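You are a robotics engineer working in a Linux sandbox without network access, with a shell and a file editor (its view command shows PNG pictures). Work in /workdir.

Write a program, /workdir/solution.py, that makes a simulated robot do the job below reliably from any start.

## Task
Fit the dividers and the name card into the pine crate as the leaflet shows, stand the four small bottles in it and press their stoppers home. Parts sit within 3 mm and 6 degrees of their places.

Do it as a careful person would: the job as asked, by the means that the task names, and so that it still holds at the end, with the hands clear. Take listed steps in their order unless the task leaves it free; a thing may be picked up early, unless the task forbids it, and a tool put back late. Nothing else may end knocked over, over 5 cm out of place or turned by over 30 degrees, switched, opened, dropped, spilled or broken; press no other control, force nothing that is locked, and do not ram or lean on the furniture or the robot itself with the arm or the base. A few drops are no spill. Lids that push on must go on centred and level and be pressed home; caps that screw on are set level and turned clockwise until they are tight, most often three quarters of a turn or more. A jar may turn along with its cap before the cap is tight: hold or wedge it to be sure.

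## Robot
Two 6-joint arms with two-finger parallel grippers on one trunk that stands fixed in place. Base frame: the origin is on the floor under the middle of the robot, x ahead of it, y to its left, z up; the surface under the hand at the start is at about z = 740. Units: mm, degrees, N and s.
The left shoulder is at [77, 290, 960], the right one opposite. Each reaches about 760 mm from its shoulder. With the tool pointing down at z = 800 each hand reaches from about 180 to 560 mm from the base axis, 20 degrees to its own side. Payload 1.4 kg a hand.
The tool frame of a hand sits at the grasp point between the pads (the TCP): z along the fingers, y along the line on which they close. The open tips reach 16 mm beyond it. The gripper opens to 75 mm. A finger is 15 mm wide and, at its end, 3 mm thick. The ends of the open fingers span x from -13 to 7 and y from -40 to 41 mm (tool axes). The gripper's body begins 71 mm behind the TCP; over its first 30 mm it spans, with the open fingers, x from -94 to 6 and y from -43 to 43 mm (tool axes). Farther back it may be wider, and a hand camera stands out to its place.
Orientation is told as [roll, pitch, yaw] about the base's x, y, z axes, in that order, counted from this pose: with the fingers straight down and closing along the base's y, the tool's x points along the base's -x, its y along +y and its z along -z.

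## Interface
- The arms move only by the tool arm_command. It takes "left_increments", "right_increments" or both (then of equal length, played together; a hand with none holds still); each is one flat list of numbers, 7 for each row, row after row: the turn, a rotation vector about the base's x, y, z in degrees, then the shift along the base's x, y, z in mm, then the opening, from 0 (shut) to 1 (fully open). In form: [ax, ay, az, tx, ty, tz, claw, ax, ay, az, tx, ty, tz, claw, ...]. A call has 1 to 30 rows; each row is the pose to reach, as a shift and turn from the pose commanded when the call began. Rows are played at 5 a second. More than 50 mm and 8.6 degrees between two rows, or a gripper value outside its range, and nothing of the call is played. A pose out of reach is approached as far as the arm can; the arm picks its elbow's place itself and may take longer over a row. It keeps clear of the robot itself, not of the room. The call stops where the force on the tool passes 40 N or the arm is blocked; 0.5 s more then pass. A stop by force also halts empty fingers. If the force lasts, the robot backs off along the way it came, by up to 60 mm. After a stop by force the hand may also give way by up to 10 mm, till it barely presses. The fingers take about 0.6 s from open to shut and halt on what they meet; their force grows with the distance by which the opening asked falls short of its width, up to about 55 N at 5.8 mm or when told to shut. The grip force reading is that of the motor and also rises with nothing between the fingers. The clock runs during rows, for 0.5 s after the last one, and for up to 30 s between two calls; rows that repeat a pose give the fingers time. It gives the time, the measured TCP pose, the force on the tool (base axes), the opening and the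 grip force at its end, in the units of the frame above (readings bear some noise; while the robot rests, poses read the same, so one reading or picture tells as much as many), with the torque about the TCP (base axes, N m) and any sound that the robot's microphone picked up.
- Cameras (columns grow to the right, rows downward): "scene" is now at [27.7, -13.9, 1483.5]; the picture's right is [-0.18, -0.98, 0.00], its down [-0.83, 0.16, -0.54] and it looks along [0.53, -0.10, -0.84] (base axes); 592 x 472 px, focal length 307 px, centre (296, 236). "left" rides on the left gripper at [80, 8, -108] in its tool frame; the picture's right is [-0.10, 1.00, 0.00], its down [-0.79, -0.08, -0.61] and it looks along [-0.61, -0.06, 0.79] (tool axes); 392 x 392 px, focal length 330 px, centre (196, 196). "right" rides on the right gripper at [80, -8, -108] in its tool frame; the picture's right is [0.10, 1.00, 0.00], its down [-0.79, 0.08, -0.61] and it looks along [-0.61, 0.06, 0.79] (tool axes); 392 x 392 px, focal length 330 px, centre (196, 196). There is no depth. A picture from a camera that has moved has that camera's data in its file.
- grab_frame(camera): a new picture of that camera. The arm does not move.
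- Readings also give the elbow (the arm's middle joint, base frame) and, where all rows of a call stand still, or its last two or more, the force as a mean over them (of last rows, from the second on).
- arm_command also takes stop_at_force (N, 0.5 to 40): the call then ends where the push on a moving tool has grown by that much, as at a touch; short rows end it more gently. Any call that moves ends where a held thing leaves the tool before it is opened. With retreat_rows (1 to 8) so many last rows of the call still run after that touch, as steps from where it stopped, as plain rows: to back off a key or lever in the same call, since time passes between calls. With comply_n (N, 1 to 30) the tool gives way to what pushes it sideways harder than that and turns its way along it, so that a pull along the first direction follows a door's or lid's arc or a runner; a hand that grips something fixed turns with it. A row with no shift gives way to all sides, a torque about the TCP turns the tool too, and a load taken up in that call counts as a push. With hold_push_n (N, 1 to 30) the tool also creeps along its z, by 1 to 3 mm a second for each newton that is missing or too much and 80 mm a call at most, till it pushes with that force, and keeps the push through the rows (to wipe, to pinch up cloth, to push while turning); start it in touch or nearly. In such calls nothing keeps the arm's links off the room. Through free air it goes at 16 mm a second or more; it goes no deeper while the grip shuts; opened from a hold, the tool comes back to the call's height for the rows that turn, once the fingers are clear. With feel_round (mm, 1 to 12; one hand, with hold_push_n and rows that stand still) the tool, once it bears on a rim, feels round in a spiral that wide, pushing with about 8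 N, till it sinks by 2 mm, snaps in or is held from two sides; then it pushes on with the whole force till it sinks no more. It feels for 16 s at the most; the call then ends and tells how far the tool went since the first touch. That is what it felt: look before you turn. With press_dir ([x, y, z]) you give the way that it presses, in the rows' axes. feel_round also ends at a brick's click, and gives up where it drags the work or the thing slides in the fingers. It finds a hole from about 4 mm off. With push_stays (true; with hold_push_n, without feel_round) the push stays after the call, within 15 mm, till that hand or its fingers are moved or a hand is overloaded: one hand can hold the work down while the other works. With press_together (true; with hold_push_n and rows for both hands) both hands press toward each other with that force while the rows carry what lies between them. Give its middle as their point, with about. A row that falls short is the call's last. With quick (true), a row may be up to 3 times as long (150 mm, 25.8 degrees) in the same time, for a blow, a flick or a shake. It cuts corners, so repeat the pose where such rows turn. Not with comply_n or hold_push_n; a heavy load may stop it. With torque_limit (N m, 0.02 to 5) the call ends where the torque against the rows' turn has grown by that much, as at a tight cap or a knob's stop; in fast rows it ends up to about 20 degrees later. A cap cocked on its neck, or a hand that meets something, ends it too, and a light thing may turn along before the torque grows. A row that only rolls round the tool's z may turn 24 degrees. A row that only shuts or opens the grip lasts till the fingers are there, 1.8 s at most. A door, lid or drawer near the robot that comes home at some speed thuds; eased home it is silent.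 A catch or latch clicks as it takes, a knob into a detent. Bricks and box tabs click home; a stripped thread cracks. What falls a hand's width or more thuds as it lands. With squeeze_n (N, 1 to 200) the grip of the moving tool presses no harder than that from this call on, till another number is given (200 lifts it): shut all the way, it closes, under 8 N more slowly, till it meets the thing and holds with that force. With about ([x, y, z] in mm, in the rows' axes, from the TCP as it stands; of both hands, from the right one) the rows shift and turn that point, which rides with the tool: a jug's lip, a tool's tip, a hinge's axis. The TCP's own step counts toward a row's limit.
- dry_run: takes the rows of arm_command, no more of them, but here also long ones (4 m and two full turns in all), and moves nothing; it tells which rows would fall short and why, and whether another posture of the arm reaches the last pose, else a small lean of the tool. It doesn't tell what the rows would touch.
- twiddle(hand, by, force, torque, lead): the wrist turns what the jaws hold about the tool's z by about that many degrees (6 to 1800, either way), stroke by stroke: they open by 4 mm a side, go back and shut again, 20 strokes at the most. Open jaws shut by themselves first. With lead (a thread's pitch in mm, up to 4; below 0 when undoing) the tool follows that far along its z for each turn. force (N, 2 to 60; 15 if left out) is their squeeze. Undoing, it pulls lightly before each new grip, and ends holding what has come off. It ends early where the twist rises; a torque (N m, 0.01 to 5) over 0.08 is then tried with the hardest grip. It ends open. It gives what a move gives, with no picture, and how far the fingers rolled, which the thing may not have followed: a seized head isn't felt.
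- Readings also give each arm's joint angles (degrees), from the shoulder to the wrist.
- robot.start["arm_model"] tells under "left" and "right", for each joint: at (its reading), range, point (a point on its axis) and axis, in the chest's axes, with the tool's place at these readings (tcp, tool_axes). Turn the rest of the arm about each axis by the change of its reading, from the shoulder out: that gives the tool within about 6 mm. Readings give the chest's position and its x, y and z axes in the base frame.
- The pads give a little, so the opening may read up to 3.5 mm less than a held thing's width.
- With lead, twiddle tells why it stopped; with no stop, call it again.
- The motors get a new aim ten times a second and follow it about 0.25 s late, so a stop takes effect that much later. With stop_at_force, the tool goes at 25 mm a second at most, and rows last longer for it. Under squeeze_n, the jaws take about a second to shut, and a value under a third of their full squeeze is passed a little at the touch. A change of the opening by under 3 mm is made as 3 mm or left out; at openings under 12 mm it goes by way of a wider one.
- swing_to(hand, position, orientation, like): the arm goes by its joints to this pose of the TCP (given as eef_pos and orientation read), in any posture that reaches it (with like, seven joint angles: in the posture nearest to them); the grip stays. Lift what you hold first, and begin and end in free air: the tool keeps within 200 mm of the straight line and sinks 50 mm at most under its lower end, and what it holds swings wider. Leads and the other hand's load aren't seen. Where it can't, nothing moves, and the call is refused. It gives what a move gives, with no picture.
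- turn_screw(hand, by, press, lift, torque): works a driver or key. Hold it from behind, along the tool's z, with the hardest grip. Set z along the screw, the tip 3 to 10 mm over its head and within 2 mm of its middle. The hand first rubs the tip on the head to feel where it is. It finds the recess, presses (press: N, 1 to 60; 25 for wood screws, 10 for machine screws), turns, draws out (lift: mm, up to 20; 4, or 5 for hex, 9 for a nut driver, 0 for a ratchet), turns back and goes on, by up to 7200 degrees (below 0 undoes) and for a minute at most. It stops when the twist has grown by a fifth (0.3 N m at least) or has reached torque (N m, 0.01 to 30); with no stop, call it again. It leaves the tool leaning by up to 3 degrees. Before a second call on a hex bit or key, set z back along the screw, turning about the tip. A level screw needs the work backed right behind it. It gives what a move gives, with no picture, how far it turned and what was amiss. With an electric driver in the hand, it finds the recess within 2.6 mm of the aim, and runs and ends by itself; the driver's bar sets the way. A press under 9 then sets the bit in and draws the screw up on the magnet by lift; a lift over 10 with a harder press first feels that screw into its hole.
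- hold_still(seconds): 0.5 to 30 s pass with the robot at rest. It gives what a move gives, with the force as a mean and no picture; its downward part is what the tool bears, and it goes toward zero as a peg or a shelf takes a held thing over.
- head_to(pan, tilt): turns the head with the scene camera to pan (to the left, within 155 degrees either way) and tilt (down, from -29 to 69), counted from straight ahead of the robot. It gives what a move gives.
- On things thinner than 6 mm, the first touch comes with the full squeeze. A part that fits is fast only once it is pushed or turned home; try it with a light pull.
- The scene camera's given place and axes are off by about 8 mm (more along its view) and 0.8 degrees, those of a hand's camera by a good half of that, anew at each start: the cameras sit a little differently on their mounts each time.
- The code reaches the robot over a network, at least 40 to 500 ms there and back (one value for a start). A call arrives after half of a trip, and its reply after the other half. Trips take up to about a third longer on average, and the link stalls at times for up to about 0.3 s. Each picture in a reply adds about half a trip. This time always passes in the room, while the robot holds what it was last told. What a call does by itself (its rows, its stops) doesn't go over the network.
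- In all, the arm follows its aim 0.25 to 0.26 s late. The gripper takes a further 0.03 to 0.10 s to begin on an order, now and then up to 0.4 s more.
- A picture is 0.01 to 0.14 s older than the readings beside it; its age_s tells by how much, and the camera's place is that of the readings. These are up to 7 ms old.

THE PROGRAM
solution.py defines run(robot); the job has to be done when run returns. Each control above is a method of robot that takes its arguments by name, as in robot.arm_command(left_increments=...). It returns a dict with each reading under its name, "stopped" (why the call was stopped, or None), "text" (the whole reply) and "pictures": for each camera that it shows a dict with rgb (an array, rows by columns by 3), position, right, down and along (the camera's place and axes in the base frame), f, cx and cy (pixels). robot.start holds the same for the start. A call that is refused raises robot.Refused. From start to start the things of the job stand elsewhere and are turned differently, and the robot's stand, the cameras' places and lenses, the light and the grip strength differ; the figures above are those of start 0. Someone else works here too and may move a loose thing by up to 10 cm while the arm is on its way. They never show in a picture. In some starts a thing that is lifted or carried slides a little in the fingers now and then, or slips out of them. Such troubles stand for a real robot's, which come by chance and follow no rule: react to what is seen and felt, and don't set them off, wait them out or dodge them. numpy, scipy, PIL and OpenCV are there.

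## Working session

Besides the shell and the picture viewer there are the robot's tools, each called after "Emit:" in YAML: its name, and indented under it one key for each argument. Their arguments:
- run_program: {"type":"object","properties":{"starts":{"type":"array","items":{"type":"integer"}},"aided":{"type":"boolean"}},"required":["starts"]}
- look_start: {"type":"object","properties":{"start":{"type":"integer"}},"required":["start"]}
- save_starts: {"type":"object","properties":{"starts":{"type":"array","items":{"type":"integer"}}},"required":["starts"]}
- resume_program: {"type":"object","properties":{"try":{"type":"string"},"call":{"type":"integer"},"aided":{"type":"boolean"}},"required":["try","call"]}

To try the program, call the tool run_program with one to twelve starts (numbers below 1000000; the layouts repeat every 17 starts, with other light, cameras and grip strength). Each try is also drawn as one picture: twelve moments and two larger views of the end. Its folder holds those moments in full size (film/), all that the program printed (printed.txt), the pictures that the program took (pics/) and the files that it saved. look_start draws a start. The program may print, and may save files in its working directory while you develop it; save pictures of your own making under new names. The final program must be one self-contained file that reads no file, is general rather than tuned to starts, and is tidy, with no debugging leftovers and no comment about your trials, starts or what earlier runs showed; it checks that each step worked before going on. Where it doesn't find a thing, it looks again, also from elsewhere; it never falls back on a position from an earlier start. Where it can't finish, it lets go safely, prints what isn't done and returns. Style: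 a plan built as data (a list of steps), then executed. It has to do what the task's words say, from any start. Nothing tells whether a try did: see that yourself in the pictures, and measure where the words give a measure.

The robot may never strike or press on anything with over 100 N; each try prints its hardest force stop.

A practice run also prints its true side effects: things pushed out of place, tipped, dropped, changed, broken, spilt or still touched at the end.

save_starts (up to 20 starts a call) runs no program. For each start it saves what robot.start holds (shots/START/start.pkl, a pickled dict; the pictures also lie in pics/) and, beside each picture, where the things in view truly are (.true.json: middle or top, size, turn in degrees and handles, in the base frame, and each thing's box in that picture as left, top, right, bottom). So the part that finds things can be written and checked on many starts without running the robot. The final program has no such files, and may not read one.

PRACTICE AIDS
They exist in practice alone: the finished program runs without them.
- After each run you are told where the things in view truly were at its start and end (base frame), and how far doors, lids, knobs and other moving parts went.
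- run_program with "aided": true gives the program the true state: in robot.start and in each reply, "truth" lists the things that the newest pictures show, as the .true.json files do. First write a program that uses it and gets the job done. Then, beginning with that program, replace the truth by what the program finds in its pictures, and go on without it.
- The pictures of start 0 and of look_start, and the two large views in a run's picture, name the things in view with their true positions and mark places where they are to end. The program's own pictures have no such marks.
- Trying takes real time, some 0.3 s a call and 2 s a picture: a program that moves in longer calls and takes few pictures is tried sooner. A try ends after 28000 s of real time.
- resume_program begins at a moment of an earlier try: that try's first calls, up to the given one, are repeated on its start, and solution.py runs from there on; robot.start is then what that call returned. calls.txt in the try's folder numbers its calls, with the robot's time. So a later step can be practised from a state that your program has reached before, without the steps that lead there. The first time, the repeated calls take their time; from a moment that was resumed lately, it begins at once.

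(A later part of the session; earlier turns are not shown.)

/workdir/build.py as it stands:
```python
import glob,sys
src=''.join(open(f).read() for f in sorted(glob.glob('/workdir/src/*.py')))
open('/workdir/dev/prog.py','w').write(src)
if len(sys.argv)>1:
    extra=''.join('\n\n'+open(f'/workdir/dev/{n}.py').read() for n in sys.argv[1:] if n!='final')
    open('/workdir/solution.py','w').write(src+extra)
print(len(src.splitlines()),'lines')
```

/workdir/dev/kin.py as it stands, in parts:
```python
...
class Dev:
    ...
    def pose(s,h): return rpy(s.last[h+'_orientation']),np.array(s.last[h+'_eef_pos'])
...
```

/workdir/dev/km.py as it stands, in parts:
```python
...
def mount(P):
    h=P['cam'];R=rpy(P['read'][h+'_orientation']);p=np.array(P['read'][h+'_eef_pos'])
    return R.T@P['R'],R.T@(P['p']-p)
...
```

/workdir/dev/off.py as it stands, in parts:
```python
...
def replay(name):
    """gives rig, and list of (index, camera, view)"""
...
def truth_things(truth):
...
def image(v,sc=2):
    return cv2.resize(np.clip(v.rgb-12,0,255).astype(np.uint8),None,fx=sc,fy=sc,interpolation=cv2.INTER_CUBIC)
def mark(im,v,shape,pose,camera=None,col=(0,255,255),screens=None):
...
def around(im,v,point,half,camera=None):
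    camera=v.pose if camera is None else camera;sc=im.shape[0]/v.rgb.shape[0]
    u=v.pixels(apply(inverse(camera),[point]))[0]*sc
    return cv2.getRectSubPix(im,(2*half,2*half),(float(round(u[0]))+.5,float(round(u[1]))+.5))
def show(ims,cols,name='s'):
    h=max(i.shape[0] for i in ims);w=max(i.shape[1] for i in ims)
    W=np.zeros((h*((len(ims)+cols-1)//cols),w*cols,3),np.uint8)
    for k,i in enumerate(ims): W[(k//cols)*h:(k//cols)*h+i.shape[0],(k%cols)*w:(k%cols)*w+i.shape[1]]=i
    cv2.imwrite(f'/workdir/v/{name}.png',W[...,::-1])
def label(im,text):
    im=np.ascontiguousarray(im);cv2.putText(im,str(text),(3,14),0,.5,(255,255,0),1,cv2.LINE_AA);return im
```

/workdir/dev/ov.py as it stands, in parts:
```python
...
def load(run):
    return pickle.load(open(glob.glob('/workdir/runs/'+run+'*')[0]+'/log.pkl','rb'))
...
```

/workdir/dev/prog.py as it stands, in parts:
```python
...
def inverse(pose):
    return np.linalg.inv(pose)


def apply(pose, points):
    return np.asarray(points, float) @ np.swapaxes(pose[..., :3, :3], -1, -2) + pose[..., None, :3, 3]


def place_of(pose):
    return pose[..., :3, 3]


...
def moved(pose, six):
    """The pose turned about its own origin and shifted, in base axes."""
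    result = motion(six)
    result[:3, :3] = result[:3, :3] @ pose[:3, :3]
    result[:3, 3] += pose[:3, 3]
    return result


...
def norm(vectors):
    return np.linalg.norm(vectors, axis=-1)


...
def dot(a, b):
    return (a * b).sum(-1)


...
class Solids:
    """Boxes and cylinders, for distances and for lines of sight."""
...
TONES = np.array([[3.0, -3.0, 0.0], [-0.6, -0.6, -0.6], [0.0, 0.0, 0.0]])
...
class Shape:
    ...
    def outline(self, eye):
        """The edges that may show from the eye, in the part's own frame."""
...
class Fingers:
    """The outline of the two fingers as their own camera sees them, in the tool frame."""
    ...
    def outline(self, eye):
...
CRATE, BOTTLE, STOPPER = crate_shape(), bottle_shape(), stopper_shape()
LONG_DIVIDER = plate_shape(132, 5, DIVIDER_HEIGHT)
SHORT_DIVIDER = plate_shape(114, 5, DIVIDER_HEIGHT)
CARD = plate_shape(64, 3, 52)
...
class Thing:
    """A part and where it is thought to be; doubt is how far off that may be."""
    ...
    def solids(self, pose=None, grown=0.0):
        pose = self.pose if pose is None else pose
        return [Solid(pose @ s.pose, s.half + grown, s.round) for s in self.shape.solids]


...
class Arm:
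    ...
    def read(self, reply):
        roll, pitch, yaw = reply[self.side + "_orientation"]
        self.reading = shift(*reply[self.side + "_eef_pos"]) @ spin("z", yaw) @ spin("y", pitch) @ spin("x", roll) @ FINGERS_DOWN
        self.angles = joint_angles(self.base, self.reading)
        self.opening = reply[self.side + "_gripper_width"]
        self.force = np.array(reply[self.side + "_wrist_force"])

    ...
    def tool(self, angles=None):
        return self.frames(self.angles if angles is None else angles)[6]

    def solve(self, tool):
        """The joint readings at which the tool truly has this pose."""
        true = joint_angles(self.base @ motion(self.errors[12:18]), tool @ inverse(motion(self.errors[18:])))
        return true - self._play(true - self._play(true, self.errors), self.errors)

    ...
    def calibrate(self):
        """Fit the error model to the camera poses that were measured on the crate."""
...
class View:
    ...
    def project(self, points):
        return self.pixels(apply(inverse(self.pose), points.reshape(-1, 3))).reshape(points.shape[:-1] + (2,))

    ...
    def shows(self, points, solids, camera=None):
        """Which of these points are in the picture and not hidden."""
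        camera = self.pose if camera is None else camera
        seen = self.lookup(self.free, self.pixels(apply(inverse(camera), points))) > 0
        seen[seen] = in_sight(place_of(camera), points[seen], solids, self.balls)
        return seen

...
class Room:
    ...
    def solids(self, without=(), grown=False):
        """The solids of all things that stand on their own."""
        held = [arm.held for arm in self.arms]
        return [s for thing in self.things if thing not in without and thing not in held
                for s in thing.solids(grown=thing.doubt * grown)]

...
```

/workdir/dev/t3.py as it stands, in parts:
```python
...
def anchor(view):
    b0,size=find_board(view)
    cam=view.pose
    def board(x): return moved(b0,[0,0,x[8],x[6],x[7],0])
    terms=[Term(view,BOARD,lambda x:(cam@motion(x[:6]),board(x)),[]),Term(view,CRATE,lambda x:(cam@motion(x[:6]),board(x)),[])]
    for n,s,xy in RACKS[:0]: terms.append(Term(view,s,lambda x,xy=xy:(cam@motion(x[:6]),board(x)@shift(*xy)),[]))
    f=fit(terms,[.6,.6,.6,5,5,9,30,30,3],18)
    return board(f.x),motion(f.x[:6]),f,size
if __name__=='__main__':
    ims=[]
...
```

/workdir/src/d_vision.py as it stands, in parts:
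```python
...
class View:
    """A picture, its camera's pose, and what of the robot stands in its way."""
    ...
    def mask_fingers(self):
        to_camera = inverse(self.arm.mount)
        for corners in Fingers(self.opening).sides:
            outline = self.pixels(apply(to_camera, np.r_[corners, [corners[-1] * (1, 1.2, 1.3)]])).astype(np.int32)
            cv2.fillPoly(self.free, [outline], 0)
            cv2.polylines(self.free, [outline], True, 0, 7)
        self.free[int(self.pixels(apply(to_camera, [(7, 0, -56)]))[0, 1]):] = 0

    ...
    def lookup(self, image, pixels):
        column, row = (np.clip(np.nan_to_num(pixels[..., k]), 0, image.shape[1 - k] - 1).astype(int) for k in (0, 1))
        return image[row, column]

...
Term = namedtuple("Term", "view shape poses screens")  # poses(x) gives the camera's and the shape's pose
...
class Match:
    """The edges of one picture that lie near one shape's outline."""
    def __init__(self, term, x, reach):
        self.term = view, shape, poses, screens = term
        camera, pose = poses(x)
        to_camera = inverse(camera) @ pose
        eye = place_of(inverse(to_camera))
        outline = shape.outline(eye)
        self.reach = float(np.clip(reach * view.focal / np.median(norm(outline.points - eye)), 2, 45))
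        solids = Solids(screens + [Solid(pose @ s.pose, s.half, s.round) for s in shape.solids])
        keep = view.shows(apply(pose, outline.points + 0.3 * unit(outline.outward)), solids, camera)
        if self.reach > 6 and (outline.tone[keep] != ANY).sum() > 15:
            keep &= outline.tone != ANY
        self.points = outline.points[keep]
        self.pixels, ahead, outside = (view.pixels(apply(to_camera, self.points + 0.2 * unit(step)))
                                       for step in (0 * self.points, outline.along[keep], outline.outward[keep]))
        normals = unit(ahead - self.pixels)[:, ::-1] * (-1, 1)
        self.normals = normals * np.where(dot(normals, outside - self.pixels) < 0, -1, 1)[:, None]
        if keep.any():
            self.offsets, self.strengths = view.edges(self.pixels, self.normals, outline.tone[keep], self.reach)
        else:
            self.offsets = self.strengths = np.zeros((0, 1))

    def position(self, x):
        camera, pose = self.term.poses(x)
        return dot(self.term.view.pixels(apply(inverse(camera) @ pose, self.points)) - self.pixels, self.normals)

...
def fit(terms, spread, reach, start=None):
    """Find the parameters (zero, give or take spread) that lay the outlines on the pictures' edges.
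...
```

```bash
cd /workdir/dev; cat > t5.py <<'E'
from off import *
from t3 import tints,anchor
import copy
def slide(term,spread,reach):
    """Parameters that shift the whole outline to where its inside differs most from its outside."""
    view,shape,poses,_=term
    x=np.zeros(len(spread));m=Match(term,x,30)
    if len(m.points)<10: return x
    steps=np.arange(-reach,reach+1,2.5);shifts=np.stack(np.meshgrid(steps,steps),-1).reshape(-1,1,2)
    logs=np.log(cv2.GaussianBlur(view.rgb,(0,0),2))
    inner,outer=(m.pixels+shifts+s*m.normals for s in (-4,4))
    contrast=dot(view.lookup(logs,inner)-view.lookup(logs,outer),TONES[m.tones]).clip(-.3,.6)*view.lookup(view.free,inner)*view.lookup(view.free,outer)
    best=shifts[np.argmax(contrast.mean(1)),0]
    slope=np.array([m.position(x+s)-m.position(x) for s in .01*np.diag(spread)]).T/.01
    return np.linalg.solve(slope.T@slope+30*np.eye(len(x)),slope.T@(m.normals@best))*spread
def fit_mount(arm,views,mount0):
    terms=[]
    for v in views:
        b=View(v.raw,np.eye(4));b.free[305:]=0
        terms.append(Term(b,Fingers(v.opening),lambda x:(moved(mount0,x),np.eye(4)),[]))
    spread=np.array([.25,.25,.25,4.2,2.6,4.8])
    starts=[np.zeros(6)]+[slide(t,spread,30) for t in terms[:2]]
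    fits=[fit(terms,spread,r,s) for r,s in zip((10,5,5),starts)]
    f=max(fits,key=lambda f:sum(f.support))
    return moved(mount0,f.x),f,fits
def sight(arm,v,room,crate,wide):
    cam=arm.tool(v.angles)@arm.mount;v.pose=cam
    spread=np.array([2.5,2.5,2.5,12,12,12])*(1 if wide else .5)
    term=Term(v,CRATE,lambda x:(moved(cam,x),crate.pose),room.solids([crate]))
    fits=[fit([term],spread,10,slide(term,spread,70 if wide else 40)),fit([term],spread,20 if wide else 10)]
    f=max(fits,key=lambda f:f.count[0])
    return moved(cam,f.x),f,fits
if __name__=='__main__':
  out={}
  for s in map(int,sys.argv[1:]):
    rig,V,T=replay(s);board,things=truth_things(T);room=rig.room;room.board=board;room.things=things;crate=things[0]
    for a in rig.arms:
        W=[v for v in V if v.cam==a.side];m0=a.mount.copy();t0=time.time()
        a.mount,f,fits=fit_mount(a,W[:5],m0)
        print(s,a.side,'mount',f.x,'sup',np.array([np.mean(g.support) for g in fits]),'%.1fs'%(time.time()-t0))
        for k,v in enumerate(W):
            v.free=np.pad(np.ones(np.subtract(v.rgb.shape[:2],8),np.uint8),4);v.mask_fingers()
        line=''
        for k,v in enumerate(W[1:5]):
            c,f,fits=sight(a,v,room,crate,k<2)
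            line+=' | %.1f° %4.1fmm %.2f %3d (%d %d)'%(norm(f.x[:3]),norm(f.x[3:]),f.support[0],f.count[0],*[g.count[0] for g in fits])
            if f.support[0]>.6:
                cov=f.covariance+np.diag(np.r_[[.2]*3,[.7]*3]**2)
                a.sightings.append((v.angles,c,np.linalg.cholesky(np.linalg.inv(cov)).T));a.calibrate()
            v.fitted=c
        print('   ',line,'%.1fs'%(time.time()-t0))
        out[s,a.side]=(a.mount,a.errors,[getattr(v,'fitted',None) for v in W])
  pickle.dump(out,open('cal.pkl','wb'))
E
cd ..; python3 - <<'E'
s=open('src/d_vision.py').read()
s=s.replace("self.points = outline.points[keep]\n","self.points, self.tones = outline.points[keep], outline.tone[keep]\n").replace("self.normals, outline.tone[keep], self.reach","self.normals, self.tones, self.reach")
open('src/d_vision.py','w').write(s)
E
python3 build.py; cd dev; python3 t5.py $(seq 17 33) | sed 's/  */ /g'
```

```text
828 lines
17 left mount [ 0.25 0.23 -0.41 5.45 6.09 -3.5 ] sup [0.97 0.97 0.97] 0.4s
 | 4.6° 4.2mm 0.92 141 (141 140) | 0.1° 3.3mm 0.99 195 (195 195) | 0.1° 0.4mm 0.99 198 (198 198) | 0.4° 1.1mm 0.95 172 (172 172) 1.0s
17 right mount [ 0.49 0.08 -0.04 0.5 -1.5 3.5 ] sup [0.94 0.94 0.94] 0.4s
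 | 3.4° 2.8mm 0.89 190 (188 190) | 0.4° 2.4mm 0.87 146 (146 146) | 0.2° 1.2mm 0.87 159 (159 159) | 0.4° 1.7mm 1.00 171 (171 171) 1.1s
18 left mount [-0.09 0.44 0.18 -2.41 6.29 6.86] sup [0.98 0.98 0.98] 0.3s
 | 1.5° 5.9mm 0.78 114 (109 114) | 1.2° 10.7mm 0.83 108 (108 90) | 1.1° 8.2mm 0.99 197 (197 159) | 0.7° 3.9mm 0.67 131 (131 131) 1.0s
18 right mount [ 0.18 -0.09 -0.12 -3.64 1.69 9.69] sup [1. 1. 1.] 0.4s
 | 0.5° 1.8mm 1.00 191 (191 191) | 0.3° 1.3mm 1.00 186 (186 186) | 0.1° 0.9mm 0.99 184 (184 184) | 0.4° 1.1mm 0.99 158 (158 158) 1.0s
19 left mount [-0.15 0.33 -0.1 -2.21 -0.11 2.84] sup [0.95 0.95 0.95] 0.4s
 | 2.7° 3.0mm 0.97 187 (187 187) | 0.2° 1.9mm 1.00 195 (195 195) | 0.2° 0.6mm 0.99 189 (189 189) | 0.3° 2.4mm 0.98 199 (199 199) 1.0s
19 right mount [-0.07 -0.07 0.13 -0.27 0.39 -2.58] sup [0.99 0.99 0.99] 0.4s
 | 4.0° 6.2mm 0.99 173 (173 173) | 0.4° 0.9mm 0.97 177 (177 177) | 0.3° 1.0mm 0.99 178 (178 178) | 0.3° 2.1mm 0.93 153 (153 153) 1.0s
20 left mount [ 0.08 -0.04 -0.33 -5.58 2.17 2.7 ] sup [0.99 0.99 0.99] 0.4s
 | 4.8° 11.9mm 0.57 101 (101 100) | 7.5° 7.8mm 0.99 181 (181 76) | 0.6° 3.8mm 0.99 158 (158 158) | 0.6° 1.6mm 0.99 185 (185 185) 1.0s
20 right mount [ 0.04 0.09 0.06 -1.41 1.75 4.04] sup [0.99 0.99 0.99] 0.4s
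 | 4.9° 11.5mm 0.94 202 (202 202) | 0.3° 1.5mm 0.98 185 (185 185) | 0.4° 1.2mm 1.00 204 (204 204) | 0.1° 2.2mm 0.98 162 (162 162) 1.1s
21 left mount [-0.32 0.06 0.03 9.53 1.38 -8.88] sup [0.92 0.92 0.92] 0.4s
 | 2.6° 6.7mm 0.52 100 (100 89) | 6.2° 11.0mm 0.84 166 (166 166) | 0.2° 0.8mm 0.84 167 (167 167) | 0.6° 2.2mm 0.87 152 (152 152) 1.0s
21 right mount [ 0.35 -0.15 -0.18 3.62 0.05 -8.42] sup [0.96 0.96 0.96] 0.3s
 | 4.6° 12.9mm 0.81 116 (116 53) | 1.6° 8.7mm 0.91 178 (178 178) | 2.0° 10.5mm 0.78 142 (142 76) | 0.9° 7.4mm 0.91 152 (152 152) 1.1s
22 left mount [-0.43 0.15 0.26 2.98 -0.7 1.06] sup [0.97 0.97 0.97] 0.3s
 | 3.7° 9.0mm 0.95 156 (156 156) | 1.4° 3.4mm 0.98 194 (194 194) | 0.3° 1.4mm 1.00 157 (157 157) | 0.3° 0.5mm 1.00 201 (201 201) 1.0s
22 right mount [ 0.25 0.28 -0.14 -3.01 1.07 6.5 ] sup [0.96 0.96 0.96] 0.3s
 | 5.8° 20.1mm 1.00 160 (160 160) | 0.6° 1.3mm 0.99 174 (174 174) | 0.2° 1.6mm 1.00 146 (146 146) | 0.4° 6.3mm 1.00 155 (155 155) 0.9s
23 left mount [ 0.15 0.43 -0.12 0.23 4.11 -7.41] sup [0.97 0.97 0.97] 0.3s
 | 2.5° 7.9mm 0.88 171 (171 171) | 1.1° 4.0mm 1.00 159 (159 159) | 0.2° 0.9mm 0.97 168 (168 168) | 0.2° 0.4mm 0.99 175 (175 175) 1.0s
23 right mount [ 0.06 -0.13 0.02 7.48 -8. -3.18] sup [0.44 1. 1. ] 0.3s
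 | 2.4° 6.1mm 0.90 164 (164 164) | 0.5° 4.4mm 0.97 191 (191 191) | 0.3° 2.7mm 1.00 151 (151 151) | 0.4° 3.4mm 0.99 199 (199 199) 1.0s
24 left mount [-0.44 0.06 0.5 -6.04 -7.08 7.7 ] sup [0.53 0.98 0.98] 0.4s
 | 3.7° 4.8mm 0.81 151 (151 151) | 0.3° 1.0mm 0.98 176 (176 176) | 0.2° 1.3mm 1.00 138 (138 138) | 0.2° 0.8mm 0.99 196 (196 196) 1.0s
24 right mount [ 0.02 0.07 -0.08 4.07 5.59 -5.06] sup [0.99 0.99 0.99] 0.3s
 | 3.3° 3.4mm 0.98 171 (171 171) | 0.2° 1.1mm 0.99 175 (175 175) | 0.2° 1.0mm 1.00 184 (184 184) | 0.3° 1.4mm 0.98 179 (179 179) 1.0s
25 left mount [-0.11 0.22 -0.05 0.64 4.29 3.06] sup [0.96 0.96 0.96] 0.3s
 | 3.0° 13.3mm 0.74 143 (143 143) | 3.1° 11.5mm 1.00 151 (151 151) | 0.6° 3.9mm 0.98 171 (171 171) | 0.9° 6.9mm 0.93 177 (177 177) 1.0s
25 right mount [-0.01 -0.01 0.33 3.04 3.57 -3.01] sup [0.99 0.99 0.99] 0.4s
 | 1.9° 8.4mm 0.93 196 (196 196) | 0.8° 2.5mm 0.97 151 (151 151) | 0.5° 0.9mm 0.98 176 (176 176) | 0.5° 3.6mm 0.81 138 (138 138) 1.0s
26 left mount [ 0.05 -0.12 0.12 -4.16 -1.63 7.23] sup [0.95 0.95 0.95] 0.3s
 | 2.1° 10.3mm 0.95 201 (124 201) | 1.8° 3.3mm 0.98 177 (177 177) | 0.3° 2.5mm 0.99 158 (158 158) | 0.3° 1.4mm 0.97 144 (144 144) 1.0s
26 right mount [ 0.33 -0.33 -0.1 -3.22 1.88 -5.48] sup [0.98 0.98 0.98] 0.4s
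 | 1.4° 1.7mm 0.96 206 (204 206) | 0.3° 1.0mm 0.98 167 (167 167) | 0.6° 2.3mm 0.99 169 (169 169) | 0.2° 0.8mm 0.98 176 (176 176) 1.0s
27 left mount [-0.06 0.17 0. 2.94 -4.14 0.89] sup [0.97 0.97 0.97] 0.3s
 | 4.5° 4.9mm 0.93 175 (175 175) | 1.0° 2.4mm 0.98 188 (188 188) | 0.4° 2.2mm 0.99 137 (137 137) | 0.5° 1.4mm 0.99 187 (187 187) 1.0s
27 right mount [ 0.18 -0.02 0.12 -5.16 3.86 6.88] sup [0.99 0.99 0.99] 0.3s
 | 2.9° 10.2mm 0.98 190 (190 190) | 0.8° 1.9mm 0.98 193 (193 193) | 0.4° 2.6mm 0.97 147 (147 147) | 0.5° 0.9mm 1.00 152 (152 152) 1.0s
28 left mount [ 0.22 -0.56 -0.14 -6.35 -0.97 -0.48] sup [0.98 0.98 0.98] 0.3s
 | 0.9° 9.6mm 0.76 140 (139 140) | 3.4° 15.3mm 0.98 179 (179 179) | 0.8° 2.9mm 0.99 170 (170 170) | 0.6° 1.4mm 0.99 158 (158 158) 1.0s
28 right mount [ 0.07 -0.18 -0.3 2.41 4.53 8.33] sup [0.98 0.98 0.98] 0.3s
 | 2.0° 4.1mm 0.98 184 (184 184) | 0.1° 1.0mm 0.94 159 (159 159) | 0.2° 2.5mm 0.97 176 (176 176) | 0.2° 1.1mm 0.95 169 (169 169) 0.9s
29 left mount [ 0.03 -0.12 0.04 5.24 -2.16 -1.38] sup [0.98 0.98 0.98] 0.3s
 | 2.9° 13.1mm 0.65 126 (125 126) | 0.8° 7.8mm 0.55 108 (107 108) | 1.2° 8.4mm 1.00 186 (127 186) | 1.3° 3.8mm 0.99 184 (184 184) 1.0s
29 right mount [ 0.03 -0. -0.2 -5.94 -4.96 4.85] sup [0.98 0.98 0.98] 0.3s
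 | 2.1° 9.6mm 0.98 209 (209 209) | 0.3° 2.4mm 0.99 183 (183 183) | 0.4° 1.9mm 0.99 153 (153 153) | 0.2° 1.8mm 0.94 179 (179 179) 1.0s
30 left mount [-0.35 -0.08 -0.08 -5.44 -2.95 10.22] sup [0.95 0.94 0.94] 0.3s
 | 2.3° 3.5mm 0.88 127 (115 127) | 0.7° 3.5mm 0.98 193 (193 193) | 0.2° 1.1mm 0.98 188 (188 188) | 0.5° 1.3mm 1.00 192 (192 192) 0.9s
30 right mount [ 0.26 -0.63 -0.27 5.42 -2.25 -3.89] sup [0.97 0.97 0.97] 0.3s
 | 2.6° 3.7mm 0.98 169 (169 169) | 0.3° 1.3mm 0.97 192 (192 192) | 0.3° 2.1mm 0.94 167 (167 167) | 0.2° 0.7mm 0.96 166 (166 166) 0.9s
31 left mount [ 0.15 0.19 0.04 -0.74 -0.59 -1.52] sup [0.99 0.99 0.99] 0.3s
 | 2.9° 9.6mm 0.82 149 (82 149) | 1.1° 3.5mm 0.99 175 (175 175) | 0.1° 1.9mm 1.00 157 (157 157) | 0.3° 1.1mm 0.97 175 (175 175) 0.9s
31 right mount [-0.16 0.26 -0.12 0.84 -0.34 -4.3 ] sup [0.99 0.99 0.99] 0.3s
 | 4.1° 10.9mm 0.91 139 (139 139) | 1.1° 5.2mm 0.98 186 (186 186) | 0.3° 1.2mm 0.99 188 (188 188) | 0.8° 7.7mm 0.99 186 (186 157) 0.9s
32 left mount [ 0.06 -0.01 0.08 -1.27 1.38 2.95] sup [0.95 0.95 0.95] 0.3s
 | 0.9° 3.5mm 0.85 164 (164 164) | 0.4° 1.5mm 0.91 175 (175 175) | 0.1° 0.7mm 0.95 182 (182 182) | 0.3° 1.2mm 0.95 196 (196 196) 0.9s
32 right mount [-0.18 0.2 0.15 6.69 -2.38 -4.2 ] sup [0.97 0.97 0.97] 0.3s
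 | 2.2° 7.7mm 0.68 84 (84 84) | 1.4° 10.8mm 0.88 153 (153 153) | 0.8° 3.9mm 0.97 168 (168 168) | 0.0° 0.8mm 0.91 177 (177 177) 0.8s
33 left mount [ 0.32 -0.31 0.12 -0.49 -0.05 2.41] sup [0.98 0.98 0.98] 0.3s
 | 0.9° 11.2mm 0.71 121 (121 90) | 1.9° 11.7mm 0.98 186 (186 186) | 0.9° 2.8mm 0.99 139 (139 139) | 0.6° 5.4mm 0.99 191 (191 191) 0.9s
33 right mount [ 0.24 0.01 0.12 -0.11 0.19 -0.38] sup [0.97 0.97 0.97] 0.3s
 | 1.3° 5.8mm 0.98 185 (185 185) | 0.5° 0.8mm 1.00 167 (167 167) | 0.2° 0.6mm 1.00 162 (162 162) | 0.3° 3.1mm 0.99 193 (193 193) 0.8s
```

```bash
cd /workdir/dev; cat > t6.py <<'E'
from t5 import *
def calibrated(s):
    rig,V,T=replay(s);board,things=truth_things(T);room=rig.room;room.board=board;room.things=things;crate=things[0]
    for a in rig.arms:
        W=[v for v in V if v.cam==a.side]
        a.mount,f,fits=fit_mount(a,W[:5],a.mount.copy())
        for v in W: v.free=np.pad(np.ones(np.subtract(v.rgb.shape[:2],8),np.uint8),4);v.mask_fingers()
        S={}
        for rnd in range(3):
            for k,v in enumerate(W[1:5]):
                c,f,fits=sight(a,v,room,crate,len(S)<2)
                v.sup=f.support[0];v.fitted=c
                if f.support[0]>.84 and f.count[0]>80:
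                    cov=f.covariance+np.diag(np.r_[[.2]*3,[.7]*3]**2)
                    S[k]=(v.angles,c,np.linalg.cholesky(np.linalg.inv(cov)).T);a.sightings=list(S.values());a.calibrate()
        for v in W: v.pose=v.fitted if getattr(v,'sup',0)>.84 else a.tool(v.angles)@a.mount
        print(s,a.side,np.array([v.sup for v in W[1:5]]))
    for v in V:
        if v.cam=='scene': b,e,f,_=anchor(v);v.pose=board@inverse(b)@v.pose@e
    rig.robot=None
    return rig,V,board,things
if __name__=='__main__':
    for s in range(17,34):
        rig,V,board,things=calibrated(s)
        for v in V: v.rgb=None
        pickle.dump((rig,V,board,[(t.name,t.pose) for t in things]),open(f'/tmp/cal{s}.pkl','wb'))
E
python3 t6.py | awk '{m=1; gsub(/[\[\]]/," "); for(i=3;i<=NF;i++) if($i<m)m=$i; if(m<0.86) print}'
cat >> off.py <<'E'
SH={'crate':CRATE,'long divider':LONG_DIVIDER,'short divider':SHORT_DIVIDER,'name card':CARD,'bottle':BOTTLE,'stopper':STOPPER}
def cal(s):
    rig,V,board,T=pickle.load(open(f'/tmp/cal{s}.pkl','rb'))
    for v in V: v.rgb=v.raw['rgb'].astype(np.float32)+12
    rig.room.things=things=[Thing(n,SH[n],p) for n,p in T]
    return rig,V,board,things
E
cat > t7.py <<'E'
from off import *
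shape=SH[sys.argv[1]];ims=[]
for s in range(17,34):
    rig,V,board,things=cal(s);room=rig.room
    for v in V:
        if v.cam=='scene': continue
        for t in things:
            if t.shape is not shape: continue
            mid=apply(t.pose,[(0,0,130 if shape is BOTTLE else 16)])[0]
            d=norm(mid-place_of(v.pose))
            P=apply(t.pose,[(0,0,z) for z in ((80,140,190) if shape is BOTTLE else (0,31))])
            if d<(270 if shape is BOTTLE else 240) and v.shows(P,Solids(room.solids([t]))).all():
                term=Term(v,shape,lambda x:(v.pose,moved(t.pose,x)),room.solids([t]))
                f=fit([term],[.5,.5,.5,5,5,3],8)
                sc=2 if shape is BOTTLE else 4
                im=mark(image(v,sc),v,shape,moved(t.pose,f.x))
                ims.append(label(around(im,v,mid,200 if shape is BOTTLE else 140),f'{s} {v.index} {f.support[0]:.2f} '+'%.0f %.0f %.0f'%tuple(f.x[3:])))
print(len(ims));k=int(sys.argv[2])
show(ims[k::max(1,len(ims)//(12 if shape is BOTTLE else 18))][:12 if shape is BOTTLE else 18],4 if shape is BOTTLE else 6)
E
python3 t7.py bottle 0
```

```text
17 right  0.85 0.87 0.87 1.   
18 left  0.78 0.83 0.78 0.66 
21 left  0.77 0.84 0.84 0.87 
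21 right  0.94 0.91 0.78 0.9  
24 left  0.82 0.98 1.   0.99 
25 right  0.93 0.97 0.98 0.81 
29 left  0.65 0.93 1.   0.99 
31 left  0.81 0.99 1.   0.97 
32 left  0.85 0.91 0.95 0.95 
32 right  0.82 0.88 0.97 0.91 
34
```

View /workdir/v/s.png

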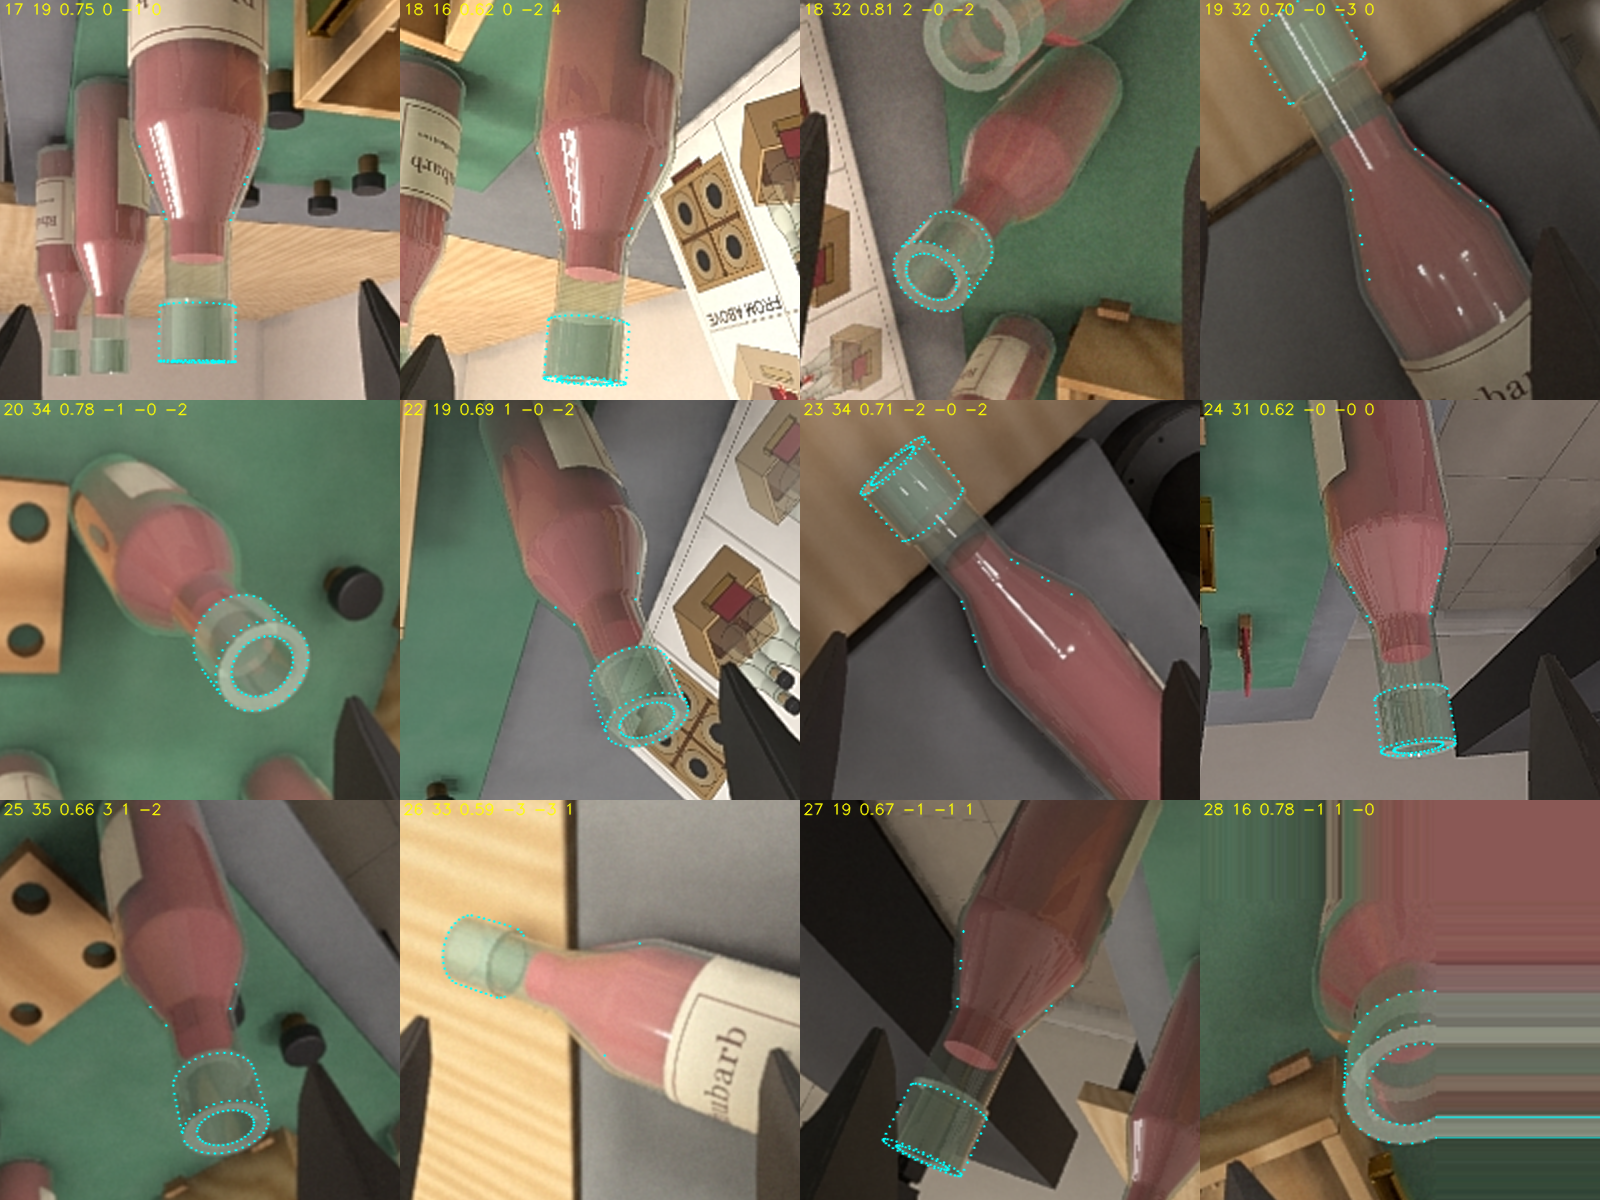

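```bash
cd /workdir/dev; cat > t8.py <<'E'
from off import *
from scipy.ndimage import gaussian_filter
# mean edge strength and redness on the silhouette, as a function of (r,z)
def rect(v,pose,R,Zs):
    eye=place_of(inverse(pose)@v.pose);r,z=np.meshgrid(R,Zs)
    ang=np.arctan2(eye[1],eye[0])+np.arccos(r/norm(eye[:2]))*1
    P=np.dstack([abs(r)*np.cos(np.arctan2(eye[1],eye[0])+np.sign(r+1e-9)*np.arccos(abs(r)/norm(eye[:2]))),abs(r)*np.sin(np.arctan2(eye[1],eye[0])+np.sign(r+1e-9)*np.arccos(abs(r)/norm(eye[:2]))),z])
    px=v.project(apply(pose,P.reshape(-1,3)).reshape(P.shape))
    return cv2.remap(v.rgb,(px-.5).astype(np.float32),None,cv2.INTER_CUBIC),v.lookup(v.free,px)
ims=[]
for s in range(17,34):
    rig,V,board,things=cal(s);room=rig.room
    for v in V:
        if v.cam=='scene': continue
        for t in things:
            if t.shape is not BOTTLE: continue
            eye=place_of(inverse(t.pose)@v.pose);d=norm(eye[:2]);el=np.degrees(np.arctan2(eye[2]-130,d))
            P=apply(t.pose,[(0,0,z) for z in (110,140,188)])
            if d<290 and abs(el)<15 and v.shows(P,Solids(room.solids([t]))).all():
                f=fit([Term(v,BOTTLE,lambda x:(v.pose,moved(t.pose,x)),room.solids([t]))],[.3,.3,.3,3,3,2],6)
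                im,ok=rect(v,moved(t.pose,f.x),np.arange(-32,32.01,.2),np.arange(195,-5,-.2))
                im=np.clip(im-12,0,255).astype(np.uint8)
                for z in range(0,200,10): im[int((195-z)*5),:12]=(0,255,255);im[int((195-z)*5),158:163]=(0,255,255)
                for r in (-25.5,-23,-14,-12.3,-10,10,12.3,14,23,25.5): im[::12,int(round((r+32)*5))]=(0,0,255)
                ims.append((d,label(im,f'{s} {v.index} d{d:.0f} eye z{eye[2]:.0f}')))
ims.sort(key=lambda a:a[0]);print(len(ims));show([a[1] for a in ims[:6]],6)
E
python3 t8.py
```

```text
4
```

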